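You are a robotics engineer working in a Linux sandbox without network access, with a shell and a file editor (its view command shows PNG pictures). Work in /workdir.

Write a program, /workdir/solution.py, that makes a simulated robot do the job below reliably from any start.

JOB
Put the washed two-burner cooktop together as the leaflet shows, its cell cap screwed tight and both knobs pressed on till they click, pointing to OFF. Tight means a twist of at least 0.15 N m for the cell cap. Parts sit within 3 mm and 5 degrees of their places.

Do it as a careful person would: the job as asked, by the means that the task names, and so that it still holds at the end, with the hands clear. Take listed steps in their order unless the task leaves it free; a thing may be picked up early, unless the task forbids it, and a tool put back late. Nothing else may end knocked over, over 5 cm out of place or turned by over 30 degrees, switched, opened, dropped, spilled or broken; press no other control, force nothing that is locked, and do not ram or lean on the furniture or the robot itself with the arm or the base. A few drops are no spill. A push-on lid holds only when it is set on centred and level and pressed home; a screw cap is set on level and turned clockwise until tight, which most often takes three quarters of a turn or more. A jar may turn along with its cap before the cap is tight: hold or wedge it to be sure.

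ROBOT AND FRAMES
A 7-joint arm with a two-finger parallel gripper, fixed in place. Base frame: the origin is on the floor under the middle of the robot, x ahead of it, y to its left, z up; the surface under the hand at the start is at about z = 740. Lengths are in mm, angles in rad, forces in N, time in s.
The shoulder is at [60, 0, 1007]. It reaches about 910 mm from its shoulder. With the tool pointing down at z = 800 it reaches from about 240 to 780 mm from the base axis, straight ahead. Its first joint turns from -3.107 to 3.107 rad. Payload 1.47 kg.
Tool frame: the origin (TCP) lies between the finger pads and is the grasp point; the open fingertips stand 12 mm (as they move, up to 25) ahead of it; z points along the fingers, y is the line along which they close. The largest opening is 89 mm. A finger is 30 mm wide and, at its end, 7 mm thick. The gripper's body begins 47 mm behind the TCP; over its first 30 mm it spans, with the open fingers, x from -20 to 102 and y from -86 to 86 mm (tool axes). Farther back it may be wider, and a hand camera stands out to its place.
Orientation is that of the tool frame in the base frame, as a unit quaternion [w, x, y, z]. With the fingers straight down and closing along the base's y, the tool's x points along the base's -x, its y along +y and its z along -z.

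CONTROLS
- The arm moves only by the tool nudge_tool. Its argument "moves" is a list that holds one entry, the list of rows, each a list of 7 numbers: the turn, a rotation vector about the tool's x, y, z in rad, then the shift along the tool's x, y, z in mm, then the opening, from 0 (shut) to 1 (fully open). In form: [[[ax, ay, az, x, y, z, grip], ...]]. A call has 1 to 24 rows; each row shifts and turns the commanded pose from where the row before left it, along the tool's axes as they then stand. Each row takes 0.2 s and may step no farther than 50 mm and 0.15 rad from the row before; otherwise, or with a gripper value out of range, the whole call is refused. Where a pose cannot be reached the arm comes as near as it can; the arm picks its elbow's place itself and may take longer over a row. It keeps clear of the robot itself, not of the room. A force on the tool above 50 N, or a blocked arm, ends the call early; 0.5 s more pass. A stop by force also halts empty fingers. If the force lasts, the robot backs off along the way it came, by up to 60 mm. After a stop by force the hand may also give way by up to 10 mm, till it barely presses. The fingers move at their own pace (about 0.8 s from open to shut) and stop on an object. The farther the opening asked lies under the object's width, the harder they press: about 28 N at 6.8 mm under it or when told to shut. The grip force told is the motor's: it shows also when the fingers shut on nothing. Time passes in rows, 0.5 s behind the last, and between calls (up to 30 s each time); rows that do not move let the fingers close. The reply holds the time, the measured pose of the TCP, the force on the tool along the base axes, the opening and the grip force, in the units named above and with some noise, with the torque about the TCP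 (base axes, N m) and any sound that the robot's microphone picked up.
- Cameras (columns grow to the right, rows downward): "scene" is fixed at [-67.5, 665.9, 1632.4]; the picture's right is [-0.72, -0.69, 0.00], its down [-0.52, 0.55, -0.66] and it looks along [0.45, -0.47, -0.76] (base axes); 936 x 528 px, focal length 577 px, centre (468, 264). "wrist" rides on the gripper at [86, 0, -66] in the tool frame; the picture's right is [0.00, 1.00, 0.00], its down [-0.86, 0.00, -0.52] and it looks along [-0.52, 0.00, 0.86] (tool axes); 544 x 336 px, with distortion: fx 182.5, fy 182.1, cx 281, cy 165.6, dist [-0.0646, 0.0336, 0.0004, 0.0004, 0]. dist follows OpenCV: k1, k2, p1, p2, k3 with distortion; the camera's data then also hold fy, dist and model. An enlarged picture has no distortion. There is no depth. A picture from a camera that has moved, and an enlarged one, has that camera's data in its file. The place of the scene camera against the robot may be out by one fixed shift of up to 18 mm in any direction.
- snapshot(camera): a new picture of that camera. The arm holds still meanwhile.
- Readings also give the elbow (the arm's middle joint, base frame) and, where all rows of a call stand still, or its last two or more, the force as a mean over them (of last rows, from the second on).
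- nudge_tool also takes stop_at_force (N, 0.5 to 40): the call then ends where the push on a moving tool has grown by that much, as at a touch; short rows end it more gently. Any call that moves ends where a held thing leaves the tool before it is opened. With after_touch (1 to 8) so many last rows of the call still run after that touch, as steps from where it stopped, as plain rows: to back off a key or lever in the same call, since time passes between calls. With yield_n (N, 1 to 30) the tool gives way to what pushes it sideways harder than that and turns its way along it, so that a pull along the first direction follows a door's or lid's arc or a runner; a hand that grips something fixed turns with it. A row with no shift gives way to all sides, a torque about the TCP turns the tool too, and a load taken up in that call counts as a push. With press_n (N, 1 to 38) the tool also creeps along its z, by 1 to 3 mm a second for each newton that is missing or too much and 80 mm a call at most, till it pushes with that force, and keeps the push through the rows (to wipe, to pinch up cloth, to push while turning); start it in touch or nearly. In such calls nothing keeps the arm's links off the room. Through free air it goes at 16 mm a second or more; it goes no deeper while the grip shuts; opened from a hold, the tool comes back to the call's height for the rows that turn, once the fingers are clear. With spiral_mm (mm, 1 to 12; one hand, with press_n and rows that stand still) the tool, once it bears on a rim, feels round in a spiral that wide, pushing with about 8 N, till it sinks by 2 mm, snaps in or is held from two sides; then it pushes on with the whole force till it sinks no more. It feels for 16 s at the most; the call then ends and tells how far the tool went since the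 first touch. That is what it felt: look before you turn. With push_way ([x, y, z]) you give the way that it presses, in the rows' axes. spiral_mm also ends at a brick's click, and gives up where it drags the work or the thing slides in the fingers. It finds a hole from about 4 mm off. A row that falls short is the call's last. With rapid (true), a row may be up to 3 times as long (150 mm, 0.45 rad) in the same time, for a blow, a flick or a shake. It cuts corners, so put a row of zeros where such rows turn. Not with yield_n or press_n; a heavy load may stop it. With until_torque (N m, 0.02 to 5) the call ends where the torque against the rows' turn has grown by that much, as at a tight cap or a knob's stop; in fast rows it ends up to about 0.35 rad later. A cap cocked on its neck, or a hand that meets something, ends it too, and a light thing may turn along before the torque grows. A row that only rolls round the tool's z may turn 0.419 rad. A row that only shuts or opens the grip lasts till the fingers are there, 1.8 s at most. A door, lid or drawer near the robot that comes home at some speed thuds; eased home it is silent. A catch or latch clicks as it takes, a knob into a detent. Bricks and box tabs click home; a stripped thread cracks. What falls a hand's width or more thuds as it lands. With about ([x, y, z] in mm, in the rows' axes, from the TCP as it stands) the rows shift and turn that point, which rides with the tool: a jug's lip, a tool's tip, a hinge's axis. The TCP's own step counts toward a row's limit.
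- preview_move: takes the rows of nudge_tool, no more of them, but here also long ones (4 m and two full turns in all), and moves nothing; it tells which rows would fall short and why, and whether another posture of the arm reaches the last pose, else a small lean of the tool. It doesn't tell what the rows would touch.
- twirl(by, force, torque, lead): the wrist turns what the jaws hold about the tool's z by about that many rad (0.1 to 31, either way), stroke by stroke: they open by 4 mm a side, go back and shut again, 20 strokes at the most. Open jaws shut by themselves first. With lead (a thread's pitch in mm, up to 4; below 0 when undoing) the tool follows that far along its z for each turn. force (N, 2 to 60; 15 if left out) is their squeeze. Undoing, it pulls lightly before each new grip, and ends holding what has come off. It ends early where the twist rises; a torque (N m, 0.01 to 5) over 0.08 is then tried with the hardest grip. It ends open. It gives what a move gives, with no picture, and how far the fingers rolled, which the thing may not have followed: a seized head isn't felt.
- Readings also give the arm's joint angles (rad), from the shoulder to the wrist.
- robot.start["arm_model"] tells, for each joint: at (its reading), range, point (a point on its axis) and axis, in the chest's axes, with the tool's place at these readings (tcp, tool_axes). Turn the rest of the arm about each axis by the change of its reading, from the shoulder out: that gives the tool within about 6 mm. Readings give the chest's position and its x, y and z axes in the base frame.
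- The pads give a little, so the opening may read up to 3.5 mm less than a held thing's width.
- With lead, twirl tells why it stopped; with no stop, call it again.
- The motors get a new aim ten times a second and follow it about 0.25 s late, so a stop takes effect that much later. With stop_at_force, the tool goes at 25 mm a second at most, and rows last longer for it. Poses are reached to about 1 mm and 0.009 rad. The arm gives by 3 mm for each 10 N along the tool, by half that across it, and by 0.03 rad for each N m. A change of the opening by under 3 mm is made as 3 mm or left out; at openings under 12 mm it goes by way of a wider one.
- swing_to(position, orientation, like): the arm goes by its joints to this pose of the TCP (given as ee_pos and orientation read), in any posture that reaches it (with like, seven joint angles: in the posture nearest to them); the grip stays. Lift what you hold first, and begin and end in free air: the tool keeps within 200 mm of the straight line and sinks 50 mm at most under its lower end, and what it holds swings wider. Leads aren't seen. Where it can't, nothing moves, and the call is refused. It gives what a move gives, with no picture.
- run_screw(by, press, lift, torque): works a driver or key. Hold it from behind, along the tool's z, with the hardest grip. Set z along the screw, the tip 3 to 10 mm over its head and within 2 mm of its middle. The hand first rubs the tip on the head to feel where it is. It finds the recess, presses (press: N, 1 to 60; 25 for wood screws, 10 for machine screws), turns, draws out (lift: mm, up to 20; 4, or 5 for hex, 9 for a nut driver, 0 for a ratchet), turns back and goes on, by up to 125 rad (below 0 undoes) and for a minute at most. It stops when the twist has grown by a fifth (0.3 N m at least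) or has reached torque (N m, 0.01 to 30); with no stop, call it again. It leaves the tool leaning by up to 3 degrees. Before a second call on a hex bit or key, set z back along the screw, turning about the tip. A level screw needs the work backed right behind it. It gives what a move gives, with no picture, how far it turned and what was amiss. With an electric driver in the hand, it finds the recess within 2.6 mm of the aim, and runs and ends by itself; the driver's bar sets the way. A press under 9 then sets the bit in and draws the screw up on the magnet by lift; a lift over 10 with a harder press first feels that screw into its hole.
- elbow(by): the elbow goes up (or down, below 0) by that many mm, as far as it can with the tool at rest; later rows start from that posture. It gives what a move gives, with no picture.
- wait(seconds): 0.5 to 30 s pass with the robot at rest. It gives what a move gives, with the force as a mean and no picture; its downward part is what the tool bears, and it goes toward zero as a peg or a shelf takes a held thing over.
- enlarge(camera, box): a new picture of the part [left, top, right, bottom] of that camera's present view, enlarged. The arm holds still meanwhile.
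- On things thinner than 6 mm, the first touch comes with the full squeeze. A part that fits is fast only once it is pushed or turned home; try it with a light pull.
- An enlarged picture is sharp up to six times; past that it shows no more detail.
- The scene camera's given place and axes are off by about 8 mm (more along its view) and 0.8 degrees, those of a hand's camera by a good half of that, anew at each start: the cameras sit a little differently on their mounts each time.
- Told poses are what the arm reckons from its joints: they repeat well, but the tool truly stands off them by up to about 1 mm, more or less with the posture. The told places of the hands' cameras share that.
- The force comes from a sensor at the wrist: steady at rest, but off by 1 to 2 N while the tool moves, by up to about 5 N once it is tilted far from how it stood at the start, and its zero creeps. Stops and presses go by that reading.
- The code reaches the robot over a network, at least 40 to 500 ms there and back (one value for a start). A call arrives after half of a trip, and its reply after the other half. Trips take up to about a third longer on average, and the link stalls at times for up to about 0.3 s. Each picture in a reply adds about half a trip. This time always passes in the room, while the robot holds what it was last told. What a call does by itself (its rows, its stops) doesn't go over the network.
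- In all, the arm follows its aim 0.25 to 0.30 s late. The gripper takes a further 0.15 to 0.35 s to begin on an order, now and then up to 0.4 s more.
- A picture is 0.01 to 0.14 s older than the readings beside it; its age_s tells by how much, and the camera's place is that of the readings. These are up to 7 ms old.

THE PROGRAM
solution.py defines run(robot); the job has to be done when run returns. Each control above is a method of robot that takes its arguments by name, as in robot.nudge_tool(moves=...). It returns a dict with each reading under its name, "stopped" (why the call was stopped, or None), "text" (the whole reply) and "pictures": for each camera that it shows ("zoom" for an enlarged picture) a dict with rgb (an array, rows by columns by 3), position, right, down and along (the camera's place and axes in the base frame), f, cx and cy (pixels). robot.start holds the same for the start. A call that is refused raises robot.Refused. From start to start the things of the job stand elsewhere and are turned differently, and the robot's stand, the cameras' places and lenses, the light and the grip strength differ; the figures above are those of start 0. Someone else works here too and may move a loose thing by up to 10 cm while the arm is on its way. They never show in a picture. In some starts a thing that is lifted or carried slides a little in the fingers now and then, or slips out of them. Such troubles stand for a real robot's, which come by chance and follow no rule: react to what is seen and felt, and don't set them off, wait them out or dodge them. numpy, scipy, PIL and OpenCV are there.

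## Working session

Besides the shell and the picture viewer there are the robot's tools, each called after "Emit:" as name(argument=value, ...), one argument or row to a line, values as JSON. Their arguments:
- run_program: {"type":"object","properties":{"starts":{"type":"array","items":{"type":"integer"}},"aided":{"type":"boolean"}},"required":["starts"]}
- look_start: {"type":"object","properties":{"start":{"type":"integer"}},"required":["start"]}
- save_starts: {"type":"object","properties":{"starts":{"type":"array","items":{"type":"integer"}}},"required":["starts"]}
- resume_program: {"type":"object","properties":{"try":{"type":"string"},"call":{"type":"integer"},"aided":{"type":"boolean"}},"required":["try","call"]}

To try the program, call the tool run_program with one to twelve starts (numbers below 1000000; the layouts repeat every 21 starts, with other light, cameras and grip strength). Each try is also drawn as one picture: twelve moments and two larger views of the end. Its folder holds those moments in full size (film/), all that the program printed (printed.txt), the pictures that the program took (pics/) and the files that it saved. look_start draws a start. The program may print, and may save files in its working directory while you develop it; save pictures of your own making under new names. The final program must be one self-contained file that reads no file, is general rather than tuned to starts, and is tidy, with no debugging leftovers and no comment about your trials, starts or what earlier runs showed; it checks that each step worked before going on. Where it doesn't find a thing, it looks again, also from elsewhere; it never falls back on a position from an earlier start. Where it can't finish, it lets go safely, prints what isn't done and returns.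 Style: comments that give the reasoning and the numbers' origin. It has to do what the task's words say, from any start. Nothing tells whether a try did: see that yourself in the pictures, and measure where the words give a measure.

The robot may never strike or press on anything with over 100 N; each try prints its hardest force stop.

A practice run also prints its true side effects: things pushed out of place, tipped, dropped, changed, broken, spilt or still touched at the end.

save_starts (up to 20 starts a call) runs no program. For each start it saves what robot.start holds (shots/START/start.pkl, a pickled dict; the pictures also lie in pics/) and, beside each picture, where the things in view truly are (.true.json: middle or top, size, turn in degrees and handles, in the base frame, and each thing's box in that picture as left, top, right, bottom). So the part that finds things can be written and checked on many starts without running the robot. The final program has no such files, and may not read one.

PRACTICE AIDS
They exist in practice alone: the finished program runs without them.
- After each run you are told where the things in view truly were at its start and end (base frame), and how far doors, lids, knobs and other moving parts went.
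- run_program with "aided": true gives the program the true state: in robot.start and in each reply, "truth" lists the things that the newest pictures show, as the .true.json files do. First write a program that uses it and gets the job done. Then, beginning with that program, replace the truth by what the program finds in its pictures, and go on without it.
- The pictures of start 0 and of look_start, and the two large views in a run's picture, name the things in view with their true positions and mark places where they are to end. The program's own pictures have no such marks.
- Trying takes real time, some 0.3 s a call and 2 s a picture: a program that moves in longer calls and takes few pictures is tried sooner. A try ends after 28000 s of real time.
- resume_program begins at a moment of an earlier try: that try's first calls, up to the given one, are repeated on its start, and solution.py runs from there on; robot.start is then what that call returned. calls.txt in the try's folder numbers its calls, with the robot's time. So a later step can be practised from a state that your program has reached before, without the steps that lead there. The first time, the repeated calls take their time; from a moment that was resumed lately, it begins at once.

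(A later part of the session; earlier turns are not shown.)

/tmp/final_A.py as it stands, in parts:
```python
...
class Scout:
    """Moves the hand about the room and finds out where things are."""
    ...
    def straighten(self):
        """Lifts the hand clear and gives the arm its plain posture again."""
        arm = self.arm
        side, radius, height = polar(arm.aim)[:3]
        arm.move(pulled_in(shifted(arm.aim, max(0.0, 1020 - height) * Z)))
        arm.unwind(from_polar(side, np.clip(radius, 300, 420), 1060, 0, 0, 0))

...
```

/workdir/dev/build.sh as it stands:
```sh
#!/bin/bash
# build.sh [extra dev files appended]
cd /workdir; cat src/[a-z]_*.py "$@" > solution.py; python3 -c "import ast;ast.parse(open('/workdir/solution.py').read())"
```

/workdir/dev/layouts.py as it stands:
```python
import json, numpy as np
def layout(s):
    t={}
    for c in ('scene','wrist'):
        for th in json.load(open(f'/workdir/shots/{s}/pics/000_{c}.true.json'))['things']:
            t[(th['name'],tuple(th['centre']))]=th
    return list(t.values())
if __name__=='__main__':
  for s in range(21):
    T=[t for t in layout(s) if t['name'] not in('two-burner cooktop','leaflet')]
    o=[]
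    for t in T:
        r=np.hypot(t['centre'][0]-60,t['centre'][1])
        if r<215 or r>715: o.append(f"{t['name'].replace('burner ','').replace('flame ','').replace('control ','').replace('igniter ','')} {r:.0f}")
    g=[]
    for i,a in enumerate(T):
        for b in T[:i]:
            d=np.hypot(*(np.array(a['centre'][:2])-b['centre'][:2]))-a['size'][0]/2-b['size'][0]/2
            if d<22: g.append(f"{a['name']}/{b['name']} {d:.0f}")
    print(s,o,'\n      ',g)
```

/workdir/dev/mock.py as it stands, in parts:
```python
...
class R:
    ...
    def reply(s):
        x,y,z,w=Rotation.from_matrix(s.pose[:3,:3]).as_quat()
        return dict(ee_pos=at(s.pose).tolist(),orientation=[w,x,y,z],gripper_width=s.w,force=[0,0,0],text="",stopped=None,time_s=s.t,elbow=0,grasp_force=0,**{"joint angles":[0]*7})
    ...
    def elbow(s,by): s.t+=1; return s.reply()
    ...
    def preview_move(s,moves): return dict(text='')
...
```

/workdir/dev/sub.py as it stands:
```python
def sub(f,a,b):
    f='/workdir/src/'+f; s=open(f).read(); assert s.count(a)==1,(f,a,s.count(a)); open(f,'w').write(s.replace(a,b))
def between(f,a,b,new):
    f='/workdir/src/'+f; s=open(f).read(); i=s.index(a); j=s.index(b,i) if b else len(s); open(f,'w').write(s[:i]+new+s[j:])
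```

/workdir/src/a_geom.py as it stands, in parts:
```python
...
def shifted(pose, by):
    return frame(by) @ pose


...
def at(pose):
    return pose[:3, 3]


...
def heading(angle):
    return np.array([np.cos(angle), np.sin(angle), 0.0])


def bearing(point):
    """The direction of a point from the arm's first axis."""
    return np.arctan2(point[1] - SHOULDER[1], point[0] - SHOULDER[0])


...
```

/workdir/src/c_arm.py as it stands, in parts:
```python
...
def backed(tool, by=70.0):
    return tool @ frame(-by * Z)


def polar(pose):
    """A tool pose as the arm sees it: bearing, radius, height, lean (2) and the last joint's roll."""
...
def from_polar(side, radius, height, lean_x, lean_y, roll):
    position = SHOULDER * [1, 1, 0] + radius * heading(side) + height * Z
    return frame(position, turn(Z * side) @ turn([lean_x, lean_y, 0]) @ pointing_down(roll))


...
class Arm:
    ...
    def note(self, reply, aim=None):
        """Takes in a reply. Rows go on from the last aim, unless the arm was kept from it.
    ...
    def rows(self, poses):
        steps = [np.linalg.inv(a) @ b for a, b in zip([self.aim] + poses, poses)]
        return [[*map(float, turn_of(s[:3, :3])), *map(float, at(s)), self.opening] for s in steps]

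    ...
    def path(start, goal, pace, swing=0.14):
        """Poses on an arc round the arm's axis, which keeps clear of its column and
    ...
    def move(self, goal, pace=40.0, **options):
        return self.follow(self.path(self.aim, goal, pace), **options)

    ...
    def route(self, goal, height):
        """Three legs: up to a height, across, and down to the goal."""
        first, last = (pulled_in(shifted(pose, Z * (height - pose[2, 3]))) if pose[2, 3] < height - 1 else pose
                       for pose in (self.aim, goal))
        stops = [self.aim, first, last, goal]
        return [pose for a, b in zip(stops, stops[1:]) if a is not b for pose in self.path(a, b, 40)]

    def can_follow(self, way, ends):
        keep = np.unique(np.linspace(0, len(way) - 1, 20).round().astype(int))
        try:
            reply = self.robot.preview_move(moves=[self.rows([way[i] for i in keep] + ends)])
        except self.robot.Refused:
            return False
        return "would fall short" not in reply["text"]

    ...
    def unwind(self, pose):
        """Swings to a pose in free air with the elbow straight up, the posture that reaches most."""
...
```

```bash
cd /workdir && tail -9 runs/037_start48/calls.txt; cat > /tmp/t48.py <<'EOF'


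def run(robot):
    pics = robot.start.setdefault("pictures", {})
    pics.update(robot.snapshot(camera="wrist")["pictures"])
    s = Scout(robot); arm = s.arm; arm.opening = 0.0
    def show(tag): print(tag, arm.reply["joint angles"], arm.reply["elbow"], polar(arm.pose).round(2).tolist(), arm.width, arm.reply["stopped"])
    show("start")
    side = polar(arm.aim)[0]
    def swing(pose, like):
        x, y, z, w = Rotation.from_matrix(pose[:3, :3]).as_quat()
        try:
            arm.note(robot.swing_to(position=at(pose).tolist(), orientation=[w, x, y, z], **like), pose); show("swung"); return True
        except robot.Refused as e:
            print("refused", like, str(e)[:400]); return False
    pose = from_polar(side, 386, 1060, 0, 0, 0)
    if not swing(pose, dict(like=[float(side), -0.2, 0.0, 2.1, 0.0, 1.3, 0.0])):
        swing(pose, {})
        swing(pose, dict(like=[float(side), -0.2, 0.0, 2.1, 0.0, 1.3, 0.0]))
EOF
dev/build.sh /tmp/t48.py
```

```text
778 1365.0 s nudge_tool
779 1366.1 s wait
780 1366.2 s snapshot
781 1367.1 s nudge_tool
782 1368.2 s nudge_tool
783 1368.2 s preview_move
784 1368.3 s preview_move
785 1368.4 s preview_move
786 1368.5 s preview_move
```

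Emit:
resume_program(
  try="036_start48",
  call=779,
)

```text
start 48: the program ran to its end; ended at 1367 s after 4 calls; force stops 0; side effects: hob cover small is still touched; picture: runs/038_start48/film.png
truly, at the start (base frame, mm): drip ring middle [667.0, 469.0, 748.0], turned -122.0 degrees; large burner cup middle [335.0, -65.0, 756.0], turned -139.0 degrees; large flame ring middle [354.0, 154.0, 748.0], turned -78.0 degrees; large flame cover middle [291.0, -276.0, 747.0], turned -109.0 degrees; pot stand middle [390.0, 430.0, 773.0], turned -45.0 degrees; drip ring middle [697.0, -490.0, 748.0], turned 103.0 degrees; small burner cup middle [308.0, 48.0, 756.0], turned -57.0 degrees; small flame ring middle [352.0, -163.0, 748.0], turned 95.0 degrees; small flame cover middle [354.0, 271.0, 747.0], turned -90.0 degrees; pot stand middle [386.0, -452.0, 773.0], turned 151.0 degrees; igniter cell middle [467.0, 626.0, 765.0], turned 55.0 degrees; control knob middle [395.0, 615.0, 753.0], turned -101.0 degrees; control knob middle [549.0, -413.0, 753.0], turned -103.0 degrees; cell cap middle [433.0, -617.0, 751.0], turned -83.0 degrees; two-burner cooktop middle [565.0, -15.0, 786.0], turned -90.0 degrees
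truly, at the end (base frame, mm): drip ring middle [667.0, 469.0, 748.0], turned -122.0 degrees; large burner cup middle [280.0, -25.0, 756.0], turned -139.0 degrees; large flame ring middle [330.0, 160.0, 748.0], turned 94.0 degrees; large flame cover middle [291.0, -276.0, 747.0], turned -109.0 degrees; pot stand middle [390.0, 430.0, 773.0], turned -45.0 degrees; drip ring middle [697.0, -490.0, 748.0], turned 103.0 degrees; small burner cup middle [354.0, 55.0, 756.0], turned 66.0 degrees; small flame ring middle [352.0, -163.0, 748.0], turned 95.0 degrees; small flame cover middle [361.0, 255.0, 874.0], turned 54.0 degrees; pot stand middle [386.0, -452.0, 773.0], turned 151.0 degrees; igniter cell middle [533.0, 542.0, 765.0], turned 59.0 degrees; control knob middle [395.0, 615.0, 753.0], turned -101.0 degrees; control knob middle [551.0, -413.0, 753.0], turned -108.0 degrees; cell cap middle [370.0, -307.0, 751.0], turned 68.0 degrees; two-burner cooktop middle [565.0, -15.0, 786.0], turned -90.0 degrees
start [3.051, 0.66, -2.0, 2.824, 0.419, 0.286, -1.573] [-97.1, 62.1, 1251.9] [0.74, 386.69, 888.2, -0.36, -0.46, 1.51] 45.6 None
refused {'like': [0.74406008635245, -0.2, 0.0, 2.1, 0.0, 1.3, 0.0]} it found no way there; nothing moved
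refused {} it found no way there; nothing moved
refused {'like': [0.74406008635245, -0.2, 0.0, 2.1, 0.0, 1.3, 0.0]} it found no way there; nothing moved
```

```bash
cd /workdir && cat > /tmp/t48.py <<'EOF'


def run(robot):
    pics = robot.start.setdefault("pictures", {})
    pics.update(robot.snapshot(camera="wrist")["pictures"])
    s = Scout(robot); arm = s.arm; arm.opening = 0.0
    def show(tag): print(tag, arm.reply["joint angles"], arm.reply["elbow"], polar(arm.pose).round(2).tolist(), arm.width, arm.reply["stopped"])
    show("start")
    side = polar(arm.aim)[0]
    for name, way in dict(up=Z, out=heading(side), inward=-heading(side), left=heading(side + 1.57), right=heading(side - 1.57), down=-Z).items():
        t = robot.preview_move(moves=[arm.rows([shifted(arm.aim, 60 * way)])])["text"]
        print(name, t[:330].replace("\n", " | "))
    def swing(pose, like):
        x, y, z, w = Rotation.from_matrix(pose[:3, :3]).as_quat()
        try:
            arm.note(robot.swing_to(position=at(pose).tolist(), orientation=[w, x, y, z], **like), pose); show("swung"); return True
        except robot.Refused as e:
            return False
    for ds, r, z in itertools.product((0, 0.5, -0.5), (300, 500), (950, 1150)):
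        if swing(from_polar(side + ds, r, z, 0, 0, 0), dict(like=[float(side + ds), -0.2, 0.0, 2.1, 0.0, 1.3, 0.0])):
            print("ok", ds, r, z); return
    print("no swing")
    for by in (-40, -60):
        arm.note(robot.elbow(by=by)); show("elbow")
        if swing(from_polar(side, 400, 1060, 0, 0, 0), dict(like=[float(side), -0.2, 0.0, 2.1, 0.0, 1.3, 0.0])): return
EOF
dev/build.sh /tmp/t48.py
```

```text
(no output)
```

Emit:
resume_program(
  try="036_start48",
  call=779,
)

```text
start 48: the program ran to its end; ended at 1370 s after 23 calls; force stops 0; side effects: hob cover small is still touched; picture: runs/039_start48/film.png
truly, at the start (base frame, mm): drip ring middle [667.0, 469.0, 748.0], turned -122.0 degrees; large burner cup middle [335.0, -65.0, 756.0], turned -139.0 degrees; large flame ring middle [354.0, 154.0, 748.0], turned -78.0 degrees; large flame cover middle [291.0, -276.0, 747.0], turned -109.0 degrees; pot stand middle [390.0, 430.0, 773.0], turned -45.0 degrees; drip ring middle [697.0, -490.0, 748.0], turned 103.0 degrees; small burner cup middle [308.0, 48.0, 756.0], turned -57.0 degrees; small flame ring middle [352.0, -163.0, 748.0], turned 95.0 degrees; small flame cover middle [354.0, 271.0, 747.0], turned -90.0 degrees; pot stand middle [386.0, -452.0, 773.0], turned 151.0 degrees; igniter cell middle [467.0, 626.0, 765.0], turned 55.0 degrees; control knob middle [395.0, 615.0, 753.0], turned -101.0 degrees; control knob middle [549.0, -413.0, 753.0], turned -103.0 degrees; cell cap middle [433.0, -617.0, 751.0], turned -83.0 degrees; two-burner cooktop middle [565.0, -15.0, 786.0], turned -90.0 degrees
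truly, at the end (base frame, mm): drip ring middle [667.0, 469.0, 748.0], turned -122.0 degrees; large burner cup middle [280.0, -25.0, 756.0], turned -139.0 degrees; large flame ring middle [330.0, 160.0, 748.0], turned 94.0 degrees; large flame cover middle [291.0, -276.0, 747.0], turned -109.0 degrees; pot stand middle [390.0, 430.0, 773.0], turned -45.0 degrees; drip ring middle [697.0, -490.0, 748.0], turned 103.0 degrees; small burner cup middle [354.0, 55.0, 756.0], turned 66.0 degrees; small flame ring middle [352.0, -163.0, 748.0], turned 95.0 degrees; small flame cover middle [361.0, 255.0, 874.0], turned 54.0 degrees; pot stand middle [386.0, -452.0, 773.0], turned 151.0 degrees; igniter cell middle [533.0, 542.0, 765.0], turned 59.0 degrees; control knob middle [395.0, 615.0, 753.0], turned -101.0 degrees; control knob middle [551.0, -413.0, 753.0], turned -108.0 degrees; cell cap middle [370.0, -307.0, 751.0], turned 68.0 degrees; two-burner cooktop middle [565.0, -15.0, 786.0], turned -90.0 degrees
start [3.051, 0.66, -2.0, 2.824, 0.419, 0.286, -1.573] [-97.1, 62.1, 1251.9] [0.74, 386.69, 888.2, -0.36, -0.46, 1.51] 45.6 None
up would fall short: row 1 (row 1: the arm would meet the robot's body; short by 60.0 mm and 0.0 rad; another posture of the arm reaches the last pose)
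out would fall short: row 1 (row 1: the arm would meet the robot's body; short by 29.0 mm and 0.0 rad; another posture of the arm reaches the last pose)
inward would fall short: row 1 (row 1: the arm would meet the robot's body; short by 60.0 mm and 0.0 rad; another posture of the arm reaches the last pose)
left would fall short: row 1 (row 1: the arm would meet the robot's body; short by 60.0 mm and 0.0 rad; another posture of the arm reaches the last pose)
right every row is in reach
down would fall short: row 1 (row 1: the arm would meet the robot's body; short by 15.0 mm and 0.0 rad; another posture of the arm reaches the last pose)
no swing
elbow [3.051, 0.66, -2.0, 2.824, 0.419, 0.286, -1.573] [-97.1, 62.1, 1251.9] [0.74, 386.69, 888.2, -0.36, -0.46, 1.51] 45.6 None
elbow [3.051, 0.66, -2.0, 2.824, 0.419, 0.286, -1.573] [-97.1, 62.1, 1251.9] [0.74, 386.69, 888.2, -0.36, -0.46, 1.51] 45.6 None
```

```bash
cd /workdir && python3 - <<'EOF'
import sys; sys.path.insert(0,'dev')
from sub import *
between('c_arm.py','''    def unwind(self, pose):''','''    def set_mount''','''    def unwind(self, pose):
        """Swings to a pose in free air with the elbow straight up, the posture that reaches most.
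        No swing starts with the elbow at the robot's body; then the hand first steps to a side that is free."""
        x, y, z, w = Rotation.from_matrix(pose[:3, :3]).as_quat()
        side = float(bearing(at(pose)))
        like = [side, -0.2, 0.0, 2.1, 0.0, 1.3, float(-polar(pose)[5])]
        for _ in range(3):
            try:
                self.note(self.robot.swing_to(position=at(pose).tolist(), orientation=[w, x, y, z], like=like), pose)
                return
            except self.robot.Refused:
                steps = [shifted(self.aim, 60 * heading(side + k * np.pi / 4)) for k in (0, 1, -1, 2, -2, 3, -3)]
                self.move(next((step for step in steps if self.can_follow([step], [])), pose), 20, stop_at_force=9)
        self.move(pose)

''')
EOF
cat > /tmp/t48.py <<'EOF'


def run(robot):
    pics = robot.start.setdefault("pictures", {})
    pics.update(robot.snapshot(camera="wrist")["pictures"])
    s = Scout(robot); arm = s.arm; arm.opening = 0.0
    s.straighten()
    print(arm.reply["joint angles"], arm.reply["elbow"], polar(arm.pose).round(2), arm.width, arm.reply["stopped"])
    for p in ([0.66, 380.81, 794.93, -0.85, -0.3, 1.9], [0.9, 560, 795, 0.9, 0, 1.57], [-0.9, 560, 795, 0.9, 0, 1.57], [0.9, 500, 795, 0, -0.9, 0]):
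        tool = from_polar(*p)
        print(arm.can_follow(arm.route(backed(tool), 900), [tool]))
EOF
dev/build.sh /tmp/t48.py
```

```text
(no output)
```

Emit:
resume_program(
  try="036_start48",
  call=779,
)

```text
start 48: the program ran to its end; ended at 1377 s after 14 calls; force stops 0; side effects: hob cover small is still touched; picture: runs/040_start48/film.png
truly, at the start (base frame, mm): drip ring middle [667.0, 469.0, 748.0], turned -122.0 degrees; large burner cup middle [335.0, -65.0, 756.0], turned -139.0 degrees; large flame ring middle [354.0, 154.0, 748.0], turned -78.0 degrees; large flame cover middle [291.0, -276.0, 747.0], turned -109.0 degrees; pot stand middle [390.0, 430.0, 773.0], turned -45.0 degrees; drip ring middle [697.0, -490.0, 748.0], turned 103.0 degrees; small burner cup middle [308.0, 48.0, 756.0], turned -57.0 degrees; small flame ring middle [352.0, -163.0, 748.0], turned 95.0 degrees; small flame cover middle [354.0, 271.0, 747.0], turned -90.0 degrees; pot stand middle [386.0, -452.0, 773.0], turned 151.0 degrees; igniter cell middle [467.0, 626.0, 765.0], turned 55.0 degrees; control knob middle [395.0, 615.0, 753.0], turned -101.0 degrees; control knob middle [549.0, -413.0, 753.0], turned -103.0 degrees; cell cap middle [433.0, -617.0, 751.0], turned -83.0 degrees; two-burner cooktop middle [565.0, -15.0, 786.0], turned -90.0 degrees
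truly, at the end (base frame, mm): drip ring middle [667.0, 469.0, 748.0], turned -122.0 degrees; large burner cup middle [280.0, -25.0, 756.0], turned -139.0 degrees; large flame ring middle [330.0, 160.0, 748.0], turned 94.0 degrees; large flame cover middle [291.0, -276.0, 747.0], turned -109.0 degrees; pot stand middle [390.0, 430.0, 773.0], turned -45.0 degrees; drip ring middle [697.0, -490.0, 748.0], turned 103.0 degrees; small burner cup middle [354.0, 55.0, 756.0], turned 66.0 degrees; small flame ring middle [352.0, -163.0, 748.0], turned 95.0 degrees; small flame cover middle [336.0, 255.0, 1040.0], turned -3.0 degrees; pot stand middle [386.0, -452.0, 773.0], turned 151.0 degrees; igniter cell middle [533.0, 542.0, 765.0], turned 59.0 degrees; control knob middle [395.0, 615.0, 753.0], turned -101.0 degrees; control knob middle [551.0, -413.0, 753.0], turned -108.0 degrees; cell cap middle [370.0, -307.0, 751.0], turned 68.0 degrees; two-burner cooktop middle [565.0, -15.0, 786.0], turned -90.0 degrees
[0.745, -0.314, 0.002, 2.093, -0.003, 1.363, 0.003] [30.1, -27.0, 1302.2] [ 7.4000e-01  3.8657e+02  1.0603e+03 -0.0000e+00 -0.0000e+00 -0.0000e+00] 45.6 None
True
True
True
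True
```

```bash
cd /workdir && tail -14 runs/040_start48/calls.txt | tr '\n' ';'; awk '$2>1312 && $2<1343 {printf "%s:%s:%s ", $1,$2,$4}' runs/036_start48/calls.txt; grep -h "^13[0-6].s" runs/036_start48/log.txt | cut -c1-200 | head -20
```

```text
778 1365.0 s nudge_tool;779 1366.1 s wait;780 1366.2 s snapshot;781 1367.1 s nudge_tool;782 1367.2 s preview_move;783 1367.3 s preview_move;784 1370.3 s nudge_tool;785 1370.5 s preview_move;786 1373.9 s nudge_tool;787 1376.9 s swing_to;788 1376.9 s preview_move;789 1377.0 s preview_move;790 1377.1 s preview_move;791 1377.2 s preview_move;740:1312.5:nudge_tool 741:1313.4:elbow 742:1314.5:wait 743:1314.6:enlarge 744:1320.1:preview_move 745:1322.4:nudge_tool 746:1323.3:elbow 747:1325.5:nudge_tool 748:1326.8:elbow 749:1328.8:nudge_tool 750:1329.7:elbow 751:1330.8:wait 752:1330.8:enlarge 753:1332.0:nudge_tool 754:1335.5:nudge_tool 755:1335.5:enlarge 756:1337.0:nudge_tool 757:1338.9:nudge_tool 758:1340.6:nudge_tool 759:1341.7:wait 760:1341.7:enlarge 761:1342.8:preview_move 762:1342.8:preview_move 1301s scan - [349.56 276.8  811.19] 2.40 0.90 [179.9, 88.1, 1265.0] [v110]
1314s locate small cover [306.04 332.05 747.32] 3.11 0.71 130.79 [307.9  332.67 747.05] [v111]
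1314s locate2 small cover [v112]
1314s chosen small cover [  0.91 404.23 767.13   0.68  -0.8    0.71] False 106.64 1
1331s measure small cover [305.71 332.04 752.99] 1.23 [-0.18  0.16 -1.83] 0.73 [v113]
1336s measure small cover [305.84 331.46 753.75] 1.23 [ 0.13 -0.58  0.76] 0.78 [v114]
1339s shut 46.10 27.30 [-0.1  0.2 -0.2] [156.8, 97.0, 1270.9]
1342s in hand small cover [0.1  0.13 0.24] [ 0.   -0.01 -0.  ] 0.78 46.10 [v115]
1342s chosen small cover [  0.66 380.81 794.93  -0.85  -0.3    1.9 ] False 154.40 1
1342s convey 15.00
1348s NOTE stop out of reach [334.6 280.3 795.5] [-0.8  0.3 -1.3]
1352s in hand small cover [-0.23  0.02  0.01] [ 0.    0.01 -0.  ] 0.77 46.10 [v116]
1352s convey 81.00
1358s NOTE stop out of reach [345.1 262.4 858.6] [-0.7  0.5 -0.9]
1362s in hand small cover [-0.05 -0.02  0.19] [-0.   -0.01  0.  ] 0.77 45.60 [v117]
1362s TROUBLE the small cover was held up on its way (out of reach) [344.5 262.  873.2] 45.60
1366s in hand small cover [ 0.06 -0.02 -0.02] [ 0. -0.  0.] 0.78 45.60 [v118]
1366s TROUBLE the hand cannot get to where the small cover has to go [344.6 261.8 888.3] 45.60
```

```bash
cd /workdir && python3 dev/final.py && cp solution.py /tmp/final_B.py && rm -rf /tmp/src_040 && cp -r src /tmp/src_040 && python3 dev/mock.py 0 9 17 | cut -c1-300
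```

```text
1908 lines; longest 120
never used: {'run'}
14 convey 15.0 | 76 convey 15.0 | 140 chosen drip ring [  0.28 545.16 843.93  -0.03  -0.36  -0.08] True 8.6 1 | 140 convey 15.0 | 183 chosen drip ring [ -0.28 545.18 843.93  -0.    -0.36  -0.01] True 8.6 1 | 183 convey 15.0 | 221 convey 15.0 | 261 convey 15.0 | 303 convey 15.0 | 343 convey 15.0 | 37
 0 14 sim 679.7943564216391 cpu 11.82423710823059
13 convey 15.0 | 57 convey 15.0 | 116 chosen drip ring [  0.49 536.32 843.93  -0.02  -0.36  -0.04] True 8.6 1 | 116 convey 15.0 | 159 convey 15.0 | 202 convey 15.0 | 242 convey 15.0 | 281 chosen large ring [  0.49 532.35 866.79  -0.     0.    -0.07] True 17.0 1 | 281 convey 15.0 | 322 convey 15.0 | 
 9 14 sim 684.1211438071786 cpu 13.899879217147827
13 convey 15.0 | 71 chosen cap [  0.   555.15 850.73   0.04  -0.3    0.12] True 8.0 1 | 71 convey 15.0 | 134 convey 15.0 | 179 chosen drip ring [ -0.31 495.78 844.24   0.01  -0.42   0.03] True 9.2 1 | 179 convey 15.0 | 224 convey 15.0 | 267 convey 15.0 | 312 convey 15.0 | 351 convey 15.0 | 388 chose
 17 14 sim 698.2935318010522 cpu 13.608182907104492
```

Emit:
run_program(
  starts=[63,64,65,66,67,68,69,70,71,72,73,74],
)

```text
start 63: the program ran to its end; ended at 1271 s after 593 calls; force stops 0; side effects: none; picture: runs/041_start63/film.png
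truly, at the start (base frame, mm): drip ring middle [729.0, 406.0, 748.0], turned -65.0 degrees; large burner cup middle [366.0, -81.0, 756.0], turned -90.0 degrees; large flame ring middle [313.0, 101.0, 748.0], turned 168.0 degrees; large flame cover middle [317.0, -269.0, 747.0], turned 58.0 degrees; pot stand middle [418.0, 418.0, 773.0], turned -59.0 degrees; drip ring middle [733.0, -421.0, 748.0], turned -4.0 degrees; small burner cup middle [297.0, -8.0, 756.0], turned -62.0 degrees; small flame ring middle [336.0, -155.0, 748.0], turned 164.0 degrees; small flame cover middle [352.0, 215.0, 747.0], turned 142.0 degrees; pot stand middle [380.0, -466.0, 773.0], turned 25.0 degrees; igniter cell middle [375.0, 610.0, 765.0], turned 107.0 degrees; control knob middle [515.0, 593.0, 753.0], turned 59.0 degrees; control knob middle [556.0, -434.0, 753.0], turned 34.0 degrees; cell cap middle [332.0, -645.0, 751.0], turned 59.0 degrees; two-burner cooktop middle [565.0, -15.0, 786.0], turned -90.0 degrees
truly, at the end (base frame, mm): drip ring middle [580.0, 150.0, 823.0], turned -81.0 degrees; large burner cup middle [580.0, 150.0, 833.0], turned -96.0 degrees; large flame ring middle [580.0, 150.0, 851.0], turned -31.0 degrees; large flame cover middle [580.0, 150.0, 861.0], turned 115.0 degrees; pot stand middle [580.0, 150.0, 848.0], turned -90.0 degrees; drip ring middle [580.0, -150.0, 823.0], turned 64.0 degrees; small burner cup middle [580.0, -150.0, 833.0], turned -78.0 degrees; small flame ring middle [580.0, -150.0, 851.0], turned -70.0 degrees; small flame cover middle [580.0, -151.0, 861.0], turned 103.0 degrees; pot stand middle [580.0, -150.0, 848.0], turned 0.0 degrees; control knob middle [457.0, -40.0, 829.0], turned -90.0 degrees; control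 knob middle [457.0, 40.0, 829.0], turned -90.0 degrees; cell cap middle [660.0, 0.0, 826.0], turned 131.0 degrees; two-burner cooktop middle [565.0, -15.0, 786.0], turned -90.0 degrees; leaflet middle [917.0, -4.0, 873.0], turned -89.0 degrees
Trying again: the drip ring has slipped out of the fingers.
Trying again: the knob has slipped out of the fingers.
The cooktop is put together.

start 64: the program ran to its end; ended at 1225 s after 562 calls; force stops 0; side effects: none; picture: runs/041_start64/film.png
truly, at the start (base frame, mm): drip ring middle [622.0, 407.0, 748.0], turned -178.0 degrees; large burner cup middle [310.0, 5.0, 756.0], turned -177.0 degrees; large flame ring middle [253.0, 94.0, 748.0], turned -160.0 degrees; large flame cover middle [306.0, -301.0, 747.0], turned -91.0 degrees; pot stand middle [375.0, 439.0, 773.0], turned -67.0 degrees; drip ring middle [627.0, -428.0, 748.0], turned 73.0 degrees; small burner cup middle [293.0, -90.0, 756.0], turned 70.0 degrees; small flame ring middle [303.0, -195.0, 748.0], turned 92.0 degrees; small flame cover middle [247.0, 237.0, 747.0], turned 150.0 degrees; pot stand middle [379.0, -446.0, 773.0], turned 2.0 degrees; igniter cell middle [478.0, 630.0, 765.0], turned -10.0 degrees; control knob middle [580.0, 535.0, 753.0], turned 178.0 degrees; control knob middle [533.0, -599.0, 753.0], turned 71.0 degrees; cell cap middle [337.0, -580.0, 751.0], turned -21.0 degrees
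truly, at the end (base frame, mm): drip ring middle [530.0, 151.0, 823.0], turned 166.0 degrees; large burner cup middle [530.0, 150.0, 833.0], turned -166.0 degrees; large flame ring middle [531.0, 150.0, 851.0], turned -165.0 degrees; large flame cover middle [531.0, 150.0, 861.0], turned 35.0 degrees; pot stand middle [530.0, -150.0, 848.0], turned -180.0 degrees; drip ring middle [530.0, -150.0, 823.0], turned 96.0 degrees; small burner cup middle [530.0, -150.0, 833.0], turned 70.0 degrees; small flame ring middle [531.0, -150.0, 851.0], turned -51.0 degrees; small flame cover middle [531.0, -150.0, 861.0], turned 76.0 degrees; pot stand middle [530.0, 150.0, 848.0], turned 90.0 degrees; control knob middle [407.0, 40.0, 829.0], turned -91.0 degrees; control knob middle [407.0, -40.0, 829.0], turned -91.0 degrees; cell cap middle [610.0, 0.0, 826.0], turned 48.0 degrees; two-burner cooktop middle [515.0, -15.0, 786.0], turned -90.0 degrees; leaflet middle [869.0, -35.0, 873.0], turned -103.0 degrees
The cooktop is put together.

start 65: the program ran to its end; ended at 1286 s after 524 calls; force stops 0; side effects: none; picture: runs/041_start65/film.png
truly, at the start (base frame, mm): drip ring middle [645.0, 413.0, 748.0], turned 165.0 degrees; large burner cup middle [218.0, -8.0, 756.0], turned -180.0 degrees; large flame ring middle [309.0, 220.0, 748.0], turned 142.0 degrees; large flame cover middle [269.0, -209.0, 747.0], turned -176.0 degrees; pot stand middle [331.0, 423.0, 773.0], turned -42.0 degrees; drip ring middle [587.0, -458.0, 748.0], turned 171.0 degrees; small burner cup middle [312.0, 127.0, 756.0], turned 110.0 degrees; small flame ring middle [311.0, 6.0, 748.0], turned 26.0 degrees; small flame cover middle [213.0, 169.0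, 747.0], turned 62.0 degrees; pot stand middle [356.0, -445.0, 773.0], turned -41.0 degrees; igniter cell middle [251.0, 632.0, 765.0], turned 46.0 degrees; control knob middle [336.0, 452.0, 753.0], turned -118.0 degrees; control knob middle [514.0, -622.0, 753.0], turned 77.0 degrees; cell cap middle [255.0, -614.0, 751.0], turned 159.0 degrees
truly, at the end (base frame, mm): drip ring middle [531.0, 151.0, 823.0], turned 138.0 degrees; large burner cup middle [530.0, 151.0, 833.0], turned 153.0 degrees; large flame ring middle [530.0, 151.0, 851.0], turned -46.0 degrees; large flame cover middle [530.0, 151.0, 861.0], turned -95.0 degrees; pot stand middle [530.0, 151.0, 848.0], turned -90.0 degrees; drip ring middle [530.0, -150.0, 823.0], turned -166.0 degrees; small burner cup middle [531.0, -150.0, 833.0], turned 71.0 degrees; small flame ring middle [531.0, -150.0, 851.0], turned 26.0 degrees; small flame cover middle [531.0, -150.0, 861.0], turned 0.0 degrees; pot stand middle [531.0, -149.0, 848.0], turned 0.0 degrees; control knob middle [407.0, 40.0, 829.0], turned -90.0 degrees; control knob middle [407.0, -40.0, 829.0], turned -90.0 degrees; cell cap middle [610.0, 0.0, 826.0], turned -131.0 degrees; two-burner cooktop middle [515.0, -15.0, 786.0], turned -90.0 degrees; leaflet middle [876.0, -97.0, 873.0], turned -79.0 degrees
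Trying again: the cell is not between the fingers.
The cooktop is put together.

start 66: the program ran to its end; ended at 1243 s after 573 calls; force stops 0; side effects: none; picture: runs/041_start66/film.png
truly, at the start (base frame, mm): drip ring middle [641.0, 529.0, 748.0], turned 104.0 degrees; large burner cup middle [240.0, -3.0, 756.0], turned -3.0 degrees; large flame ring middle [285.0, 262.0, 748.0], turned 103.0 degrees; large flame cover middle [269.0, -159.0, 747.0], turned -97.0 degrees; pot stand middle [360.0, 533.0, 773.0], turned -39.0 degrees; drip ring middle [614.0, -433.0, 748.0], turned 129.0 degrees; small burner cup middle [255.0, 155.0, 756.0], turned 18.0 degrees; small flame ring middle [317.0, 25.0, 748.0], turned 8.0 degrees; small flame cover middle [270.0, 364.0, 747.0], turned -160.0 degrees; pot stand middle [358.0, -335.0, 773.0], turned -60.0 degrees; igniter cell middle [519.0, 716.0, 765.0], turned -174.0 degrees; control knob middle [344.0, 743.0, 753.0], turned 158.0 degrees; control knob middle [448.0, -517.0, 753.0], turned 173.0 degrees; cell cap middle [350.0, -555.0, 751.0], turned -41.0 degrees
truly, at the end (base frame, mm): drip ring middle [530.0, 251.0, 823.0], turned 88.0 degrees; large burner cup middle [529.0, 250.0, 833.0], turned 27.0 degrees; large flame ring middle [529.0, 250.0, 851.0], turned -17.0 degrees; large flame cover middle [530.0, 250.0, 861.0], turned -27.0 degrees; pot stand middle [530.0, 250.0, 848.0], turned -90.0 degrees; drip ring middle [530.0, -49.0, 823.0], turned 161.0 degrees; small burner cup middle [530.0, -50.0, 833.0], turned -32.0 degrees; small flame ring middle [530.0, -50.0, 851.0], turned 8.0 degrees; small flame cover middle [531.0, -50.0, 861.0], turned 96.0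 degrees; pot stand middle [530.0, -50.0, 848.0], turned -90.0 degrees; control knob middle [407.0, 140.0, 829.0], turned -90.0 degrees; control knob middle [407.0, 60.0, 829.0], turned -90.0 degrees; cell cap middle [610.0, 100.0, 826.0], turned 28.0 degrees; two-burner cooktop middle [515.0, 85.0, 786.0], turned -90.0 degrees; leaflet middle [831.0, -32.0, 873.0], turned -72.0 degrees
Trying again: the small cover has slipped out of the fingers.
The cooktop is put together.

start 67: the program ran to its end; ended at 1125 s after 504 calls; force stops 0; side effects: none; picture: runs/041_start67/film.png
truly, at the start (base frame, mm): drip ring middle [746.0, 414.0, 748.0], turned 70.0 degrees; large burner cup middle [285.0, 38.0, 756.0], turned -147.0 degrees; large flame ring middle [207.0, 143.0, 748.0], turned 180.0 degrees; large flame cover middle [310.0, -244.0, 747.0], turned -112.0 degrees; pot stand middle [389.0, 451.0, 773.0], turned -91.0 degrees; drip ring middle [676.0, -457.0, 748.0], turned 134.0 degrees; small burner cup middle [257.0, -90.0, 756.0], turned -117.0 degrees; small flame ring middle [200.0, -169.0, 748.0], turned 79.0 degrees; small flame cover middle [317.0, 295.0, 747.0], turned -71.0 degrees; pot stand middle [329.0, -452.0, 773.0], turned -47.0 degrees; igniter cell middle [274.0, 600.0, 765.0], turned -175.0 degrees; control knob middle [352.0, 617.0, 753.0], turned -123.0 degrees; control knob middle [397.0, -634.0, 753.0], turned 20.0 degrees; cell cap middle [256.0, -643.0, 751.0], turned 91.0 degrees
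truly, at the end (base frame, mm): drip ring middle [530.0, 150.0, 823.0], turned 55.0 degrees; large burner cup middle [530.0, 150.0, 833.0], turned -147.0 degrees; large flame ring middle [531.0, 150.0, 851.0], turned -77.0 degrees; large flame cover middle [532.0, 150.0, 861.0], turned 60.0 degrees; pot stand middle [531.0, 150.0, 848.0], turned -90.0 degrees; drip ring middle [531.0, -150.0, 823.0], turned 156.0 degrees; small burner cup middle [530.0, -150.0, 833.0], turned -105.0 degrees; small flame ring middle [531.0, -150.0, 851.0], turned 102.0 degrees; small flame cover middle [531.0, -150.0, 861.0], turned 170.0 degrees; pot stand middle [531.0, -151.0, 848.0], turned 0.0 degrees; control knob middle [407.0, 40.0, 829.0], turned -90.0 degrees; control knob middle [407.0, -40.0, 829.0], turned -90.0 degrees; cell cap middle [610.0, 0.0, 826.0], turned 163.0 degrees; two-burner cooktop middle [515.0, -15.0, 786.0], turned -90.0 degrees; leaflet middle [797.0, -19.0, 873.0], turned -92.0 degrees
The cooktop is put together.

start 68: the program ran to its end; ended at 1284 s after 539 calls; force stops 0; side effects: none; picture: runs/041_start68/film.png
truly, at the start (base frame, mm): drip ring middle [638.0, 333.0, 748.0], turned -64.0 degrees; large burner cup middle [291.0, -221.0, 756.0], turned 15.0 degrees; large flame ring middle [300.0, 44.0, 748.0], turned 86.0 degrees; large flame cover middle [498.0, -460.0, 747.0], turned 90.0 degrees; pot stand middle [308.0, 468.0, 773.0], turned 88.0 degrees; drip ring middle [710.0, -527.0, 748.0], turned -171.0 degrees; small burner cup middle [287.0, -300.0, 756.0], turned 18.0 degrees; small flame ring middle [230.0, -47.0, 748.0], turned 175.0 degrees; small flame cover middle [319.0, 172.0,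 747.0], turned 116.0 degrees; pot stand middle [297.0, -584.0, 773.0], turned 6.0 degrees; igniter cell middle [458.0, 543.0, 765.0], turned 89.0 degrees; control knob middle [338.0, 323.0, 753.0], turned -91.0 degrees; control knob middle [328.0, -433.0, 753.0], turned -140.0 degrees; cell cap middle [373.0, -725.0, 751.0], turned -114.0 degrees; two-burner cooktop middle [515.0, -115.0, 786.0], turned -90.0 degrees; leaflet middle [828.0, -153.0, 873.0], turned -80.0 degrees
truly, at the end (base frame, mm): drip ring middle [530.0, 50.0, 823.0], turned -92.0 degrees; large burner cup middle [530.0, 50.0, 833.0], turned 57.0 degrees; large flame ring middle [530.0, 50.0, 851.0], turned 82.0 degrees; large flame cover middle [531.0, 50.0, 861.0], turned 159.0 degrees; pot stand middle [530.0, 50.0, 848.0], turned 90.0 degrees; drip ring middle [530.0, -250.0, 823.0], turned -159.0 degrees; small burner cup middle [531.0, -250.0, 833.0], turned -5.0 degrees; small flame ring middle [531.0, -250.0, 851.0], turned 159.0 degrees; small flame cover middle [531.0, -250.0, 861.0], turned -61.0 degrees; pot stand middle [530.0, -250.0, 848.0], turned 0.0 degrees; control knob middle [407.0, -140.0, 829.0], turned -90.0 degrees; control knob middle [407.0, -60.0, 829.0], turned -90.0 degrees; cell cap middle [610.0, -100.0, 826.0], turned -57.0 degrees; two-burner cooktop middle [515.0, -115.0, 786.0], turned -90.0 degrees; leaflet middle [828.0, -153.0, 873.0], turned -80.0 degrees
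Trying again: the small cup is not between the fingers.
The cooktop is put together.

start 69: the program ran to its end; ended at 1044 s after 477 calls; force stops 0; side effects: none; picture: runs/041_start69/film.png
truly, at the start (base frame, mm): drip ring middle [667.0, 468.0, 748.0], turned -122.0 degrees; large burner cup middle [335.0, -65.0, 756.0], turned -139.0 degrees; large flame ring middle [354.0, 154.0, 748.0], turned -78.0 degrees; large flame cover middle [291.0, -276.0, 747.0], turned -109.0 degrees; pot stand middle [390.0, 430.0, 773.0], turned -45.0 degrees; drip ring middle [697.0, -491.0, 748.0], turned 103.0 degrees; small burner cup middle [308.0, 48.0, 756.0], turned -57.0 degrees; small flame ring middle [352.0, -163.0, 748.0], turned 95.0 degrees; small flame cover middle [354.0, 271.0, 747.0], turned -90.0 degrees; pot stand middle [386.0, -452.0, 773.0], turned 151.0 degrees; igniter cell middle [467.0, 626.0, 765.0], turned 55.0 degrees; control knob middle [395.0, 615.0, 753.0], turned -101.0 degrees; control knob middle [549.0, -413.0, 753.0], turned -103.0 degrees; cell cap middle [433.0, -617.0, 751.0], turned -83.0 degrees; two-burner cooktop middle [565.0, -15.0, 786.0], turned -90.0 degrees
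truly, at the end (base frame, mm): drip ring middle [581.0, 150.0, 823.0], turned -141.0 degrees; large burner cup middle [580.0, 150.0, 833.0], turned -104.0 degrees; large flame ring middle [581.0, 150.0, 851.0], turned 129.0 degrees; large flame cover middle [581.0, 151.0, 861.0], turned -40.0 degrees; pot stand middle [580.0, 150.0, 848.0], turned -90.0 degrees; drip ring middle [580.0, -149.0, 823.0], turned 125.0 degrees; small burner cup middle [580.0, -150.0, 833.0], turned -85.0 degrees; small flame ring middle [581.0, -150.0, 851.0], turned -128.0 degrees; small flame cover middle [581.0, -150.0, 861.0], turned -130.0 degrees; pot stand middle [580.0, -150.0, 848.0], turned -180.0 degrees; control knob middle [457.0, -40.0, 829.0], turned -89.0 degrees; control knob middle [457.0, 40.0, 829.0], turned -89.0 degrees; cell cap middle [660.0, 0.0, 826.0], turned -31.0 degrees; two-burner cooktop middle [565.0, -15.0, 786.0], turned -90.0 degrees; leaflet middle [916.0, -85.0, 873.0], turned -89.0 degrees
The cooktop is put together.

start 70: the program ran to its end; ended at 1228 s after 509 calls; force stops 0; side effects: none; picture: runs/041_start70/film.png
truly, at the start (base frame, mm): drip ring middle [731.0, 412.0, 748.0], turned -90.0 degrees; large burner cup middle [282.0, -145.0, 756.0], turned 46.0 degrees; large flame ring middle [300.0, 180.0, 748.0], turned -52.0 degrees; large flame cover middle [272.0, -261.0, 747.0], turned 104.0 degrees; pot stand middle [350.0, 437.0, 773.0], turned 62.0 degrees; drip ring middle [693.0, -434.0, 748.0], turned 11.0 degrees; small burner cup middle [325.0, 86.0, 756.0], turned 118.0 degrees; small flame ring middle [299.0, -3.0, 748.0], turned -176.0 degrees; small flame cover middle [270.0,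 272.0, 747.0], turned 167.0 degrees; pot stand middle [318.0, -434.0, 773.0], turned -79.0 degrees; igniter cell middle [323.0, 600.0, 765.0], turned 145.0 degrees; control knob middle [535.0, 482.0, 753.0], turned -79.0 degrees; control knob middle [538.0, -350.0, 753.0], turned -43.0 degrees; cell cap middle [304.0, -642.0, 751.0], turned -68.0 degrees; two-burner cooktop middle [515.0, -15.0, 786.0], turned -90.0 degrees
truly, at the end (base frame, mm): drip ring middle [531.0, 151.0, 823.0], turned -106.0 degrees; large burner cup middle [530.0, 150.0, 833.0], turned 94.0 degrees; large flame ring middle [531.0, 150.0, 851.0], turned 154.0 degrees; large flame cover middle [531.0, 150.0, 861.0], turned 175.0 degrees; pot stand middle [531.0, 151.0, 848.0], turned 90.0 degrees; drip ring middle [531.0, -150.0, 823.0], turned 23.0 degrees; small burner cup middle [530.0, -150.0, 833.0], turned 79.0 degrees; small flame ring middle [531.0, -150.0, 851.0], turned 156.0 degrees; small flame cover middle [531.0, -150.0, 861.0], turned 93.0 degrees; pot stand middle [530.0, -150.0, 848.0], turned -90.0 degrees; control knob middle [407.0, -40.0, 829.0], turned -90.0 degrees; control knob middle [407.0, 40.0, 829.0], turned -90.0 degrees; cell cap middle [610.0, 0.0, 826.0], turned -15.0 degrees; two-burner cooktop middle [515.0, -15.0, 786.0], turned -90.0 degrees; leaflet middle [847.0, 41.0, 873.0], turned -82.0 degrees
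Trying again: the fingers did not get down to the cap.
The cooktop is put together.

start 71: the program ran to its end; ended at 1294 s after 527 calls; force stops 0; side effects: none; picture: runs/041_start71/film.png
truly, at the start (base frame, mm): drip ring middle [734.0, 449.0, 748.0], turned -147.0 degrees; large burner cup middle [305.0, -20.0, 756.0], turned 66.0 degrees; large flame ring middle [224.0, 157.0, 748.0], turned 175.0 degrees; large flame cover middle [306.0, -271.0, 747.0], turned -88.0 degrees; pot stand middle [377.0, 439.0, 773.0], turned -46.0 degrees; drip ring middle [597.0, -534.0, 748.0], turned -122.0 degrees; small burner cup middle [290.0, 74.0, 756.0], turned -110.0 degrees; small flame ring middle [281.0, -127.0, 748.0], turned 39.0 degrees; small flame cover middle [313.0, 235.0, 747.0], turned -49.0 degrees; pot stand middle [351.0, -456.0, 773.0], turned 148.0 degrees; igniter cell middle [209.0, 598.0, 765.0], turned 57.0 degrees; control knob middle [524.0, 633.0, 753.0], turned 28.0 degrees; control knob middle [410.0, -622.0, 753.0], turned 57.0 degrees; cell cap middle [251.0, -639.0, 751.0], turned -27.0 degrees; two-burner cooktop middle [515.0, -15.0, 786.0], turned -90.0 degrees
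truly, at the end (base frame, mm): drip ring middle [529.0, 151.0, 823.0], turned -164.0 degrees; large burner cup middle [531.0, 151.0, 833.0], turned 89.0 degrees; large flame ring middle [531.0, 151.0, 851.0], turned 147.0 degrees; large flame cover middle [531.0, 151.0, 861.0], turned 61.0 degrees; pot stand middle [530.0, 150.0, 848.0], turned -90.0 degrees; drip ring middle [531.0, -150.0, 823.0], turned -98.0 degrees; small burner cup middle [530.0, -150.0, 833.0], turned -149.0 degrees; small flame ring middle [530.0, -150.0, 851.0], turned 51.0 degrees; small flame cover middle [530.0, -149.0, 861.0], turned 135.0 degrees; pot stand middle [530.0, -149.0, 848.0], turned 180.0 degrees; control knob middle [407.0, 40.0, 829.0], turned -89.0 degrees; control knob middle [407.0, -40.0, 829.0], turned -89.0 degrees; cell cap middle [610.0, 0.0, 826.0], turned 46.0 degrees; two-burner cooktop middle [515.0, -15.0, 786.0], turned -90.0 degrees; leaflet middle [903.0, -65.0, 873.0], turned -90.0 degrees
The cooktop is put together.

start 72: the program ran to its end; ended at 1274 s after 569 calls; force stops 0; side effects: none; picture: runs/041_start72/film.png
truly, at the start (base frame, mm): drip ring middle [673.0, 504.0, 748.0], turned -71.0 degrees; large burner cup middle [298.0, 25.0, 756.0], turned -62.0 degrees; large flame ring middle [215.0, 129.0, 748.0], turned 96.0 degrees; large flame cover middle [248.0, -159.0, 747.0], turned -100.0 degrees; pot stand middle [329.0, 588.0, 773.0], turned 6.0 degrees; drip ring middle [716.0, -370.0, 748.0], turned -72.0 degrees; small burner cup middle [302.0, 151.0, 756.0], turned -134.0 degrees; small flame ring middle [238.0, -80.0, 748.0], turned 71.0 degrees; small flame cover middle [225.0, 295.0,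 747.0], turned -134.0 degrees; pot stand middle [358.0, -348.0, 773.0], turned -152.0 degrees; igniter cell middle [503.0, 460.0, 765.0], turned -7.0 degrees; control knob middle [269.0, 733.0, 753.0], turned -77.0 degrees; control knob middle [479.0, -516.0, 753.0], turned 172.0 degrees; cell cap middle [395.0, -539.0, 751.0], turned -58.0 degrees; two-burner cooktop middle [515.0, 85.0, 786.0], turned -90.0 degrees
truly, at the end (base frame, mm): drip ring middle [531.0, 251.0, 823.0], turned -87.0 degrees; large burner cup middle [530.0, 250.0, 833.0], turned -16.0 degrees; large flame ring middle [530.0, 250.0, 851.0], turned 107.0 degrees; large flame cover middle [531.0, 251.0, 861.0], turned -3.0 degrees; pot stand middle [530.0, 250.0, 848.0], turned 0.0 degrees; drip ring middle [530.0, -50.0, 823.0], turned -50.0 degrees; small burner cup middle [531.0, -50.0, 833.0], turned -173.0 degrees; small flame ring middle [531.0, -50.0, 851.0], turned 94.0 degrees; small flame cover middle [531.0, -50.0, 861.0], turned 164.0 degrees; pot stand middle [529.0, -50.0, 848.0], turned -180.0 degrees; control knob middle [407.0, 140.0, 829.0], turned -90.0 degrees; control knob middle [407.0, 60.0, 829.0], turned -90.0 degrees; cell cap middle [610.0, 100.0, 826.0], turned 6.0 degrees; two-burner cooktop middle [515.0, 85.0, 786.0], turned -90.0 degrees; leaflet middle [833.0, 38.0, 873.0], turned -86.0 degrees
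Trying again: the large cover did not come up with the fingers.
Trying again: the knob has slipped out of the fingers.
The cooktop is put together.

start 73: the program ran to its end; ended at 1234 s after 601 calls; force stops 0; side effects: none; picture: runs/041_start73/film.png
truly, at the start (base frame, mm): drip ring middle [648.0, 452.0, 748.0], turned -81.0 degrees; large burner cup middle [309.0, -11.0, 756.0], turned 43.0 degrees; large flame ring middle [309.0, 125.0, 748.0], turned -132.0 degrees; large flame cover middle [224.0, -124.0, 747.0], turned -107.0 degrees; pot stand middle [374.0, 449.0, 773.0], turned -93.0 degrees; drip ring middle [674.0, -483.0, 748.0], turned 84.0 degrees; small burner cup middle [304.0, 219.0, 756.0], turned 95.0 degrees; small flame ring middle [319.0, -195.0, 748.0], turned 172.0 degrees; small flame cover middle [210.0, 24.0, 747.0], turned 40.0 degrees; pot stand middle [343.0, -444.0, 773.0], turned -39.0 degrees; igniter cell middle [240.0, 618.0, 765.0], turned 164.0 degrees; control knob middle [458.0, 619.0, 753.0], turned 166.0 degrees; control knob middle [707.0, -299.0, 753.0], turned 19.0 degrees; cell cap middle [295.0, -611.0, 751.0], turned 119.0 degrees; two-burner cooktop middle [515.0, -15.0, 786.0], turned -90.0 degrees
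truly, at the end (base frame, mm): drip ring middle [530.0, 151.0, 823.0], turned -96.0 degrees; large burner cup middle [530.0, 150.0, 833.0], turned 89.0 degrees; large flame ring middle [530.0, 150.0, 851.0], turned -63.0 degrees; large flame cover middle [531.0, 150.0, 861.0], turned -49.0 degrees; pot stand middle [530.0, 151.0, 848.0], turned -90.0 degrees; drip ring middle [529.0, -150.0, 823.0], turned 107.0 degrees; small burner cup middle [531.0, -150.0, 833.0], turned 33.0 degrees; small flame ring middle [531.0, -150.0, 851.0], turned -27.0 degrees; small flame cover middle [531.0, -151.0, 861.0], turned 48.0 degrees; pot stand middle [530.0, -151.0, 848.0], turned 0.0 degrees; control knob middle [407.0, -40.0, 829.0], turned -90.0 degrees; control knob middle [407.0, 40.0, 829.0], turned -90.0 degrees; cell cap middle [610.0, 0.0, 826.0], turned -170.0 degrees; two-burner cooktop middle [515.0, -15.0, 786.0], turned -90.0 degrees; leaflet middle [825.0, -16.0, 873.0], turned -87.0 degrees
Trying again: the fingers did not get down to the drip ring.
Trying again: the small cover has slipped out of the fingers.
The cooktop is put together.

start 74: the program ran to its end; ended at 1387 s after 566 calls; force stops 0; side effects: none; picture: runs/041_start74/film.png
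truly, at the start (base frame, mm): drip ring middle [600.0, 417.0, 748.0], turned -88.0 degrees; large burner cup middle [289.0, -44.0, 756.0], turned -107.0 degrees; large flame ring middle [276.0, 60.0, 748.0], turned -87.0 degrees; large flame cover middle [263.0, -222.0, 747.0], turned 46.0 degrees; pot stand middle [355.0, 415.0, 773.0], turned 174.0 degrees; drip ring middle [772.0, -350.0, 748.0], turned -3.0 degrees; small burner cup middle [240.0, 270.0, 756.0], turned 0.0 degrees; small flame ring middle [254.0, -129.0, 748.0], turned 94.0 degrees; small flame cover middle [304.0, 194.0, 747.0], turned -59.0 degrees; pot stand middle [387.0, -427.0, 773.0], turned -62.0 degrees; igniter cell middle [287.0, 662.0, 765.0], turned 90.0 degrees; control knob middle [308.0, 557.0, 753.0], turned -115.0 degrees; control knob middle [408.0, -591.0, 753.0], turned -41.0 degrees; cell cap middle [285.0, -649.0, 751.0], turned -2.0 degrees; two-burner cooktop middle [515.0, -15.0, 786.0], turned -90.0 degrees
truly, at the end (base frame, mm): drip ring middle [530.0, 151.0, 823.0], turned -104.0 degrees; large burner cup middle [531.0, 151.0, 833.0], turned -49.0 degrees; large flame ring middle [531.0, 150.0, 851.0], turned 165.0 degrees; large flame cover middle [531.0, 150.0, 861.0], turned 115.0 degrees; pot stand middle [530.0, 150.0, 848.0], turned -180.0 degrees; drip ring middle [530.0, -150.0, 823.0], turned -19.0 degrees; small burner cup middle [530.0, -150.0, 833.0], turned -73.0 degrees; small flame ring middle [530.0, -150.0, 851.0], turned 117.0 degrees; small flame cover middle [531.0, -150.0, 861.0], turned -98.0 degrees; pot stand middle [531.0, -150.0, 848.0], turned -90.0 degrees; control knob middle [407.0, 40.0, 829.0], turned -90.0 degrees; control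 knob middle [407.0, -40.0, 829.0], turned -89.0 degrees; cell cap middle [610.0, 0.0, 826.0], turned 110.0 degrees; two-burner cooktop middle [515.0, -15.0, 786.0], turned -90.0 degrees; leaflet middle [855.0, 89.0, 873.0], turned -78.0 degrees
Trying again: the cap has slipped out of the fingers.
Trying again: the pot stand is not where it was.
Trying again: the knob has slipped out of the fingers.
The cooktop is put together.
```

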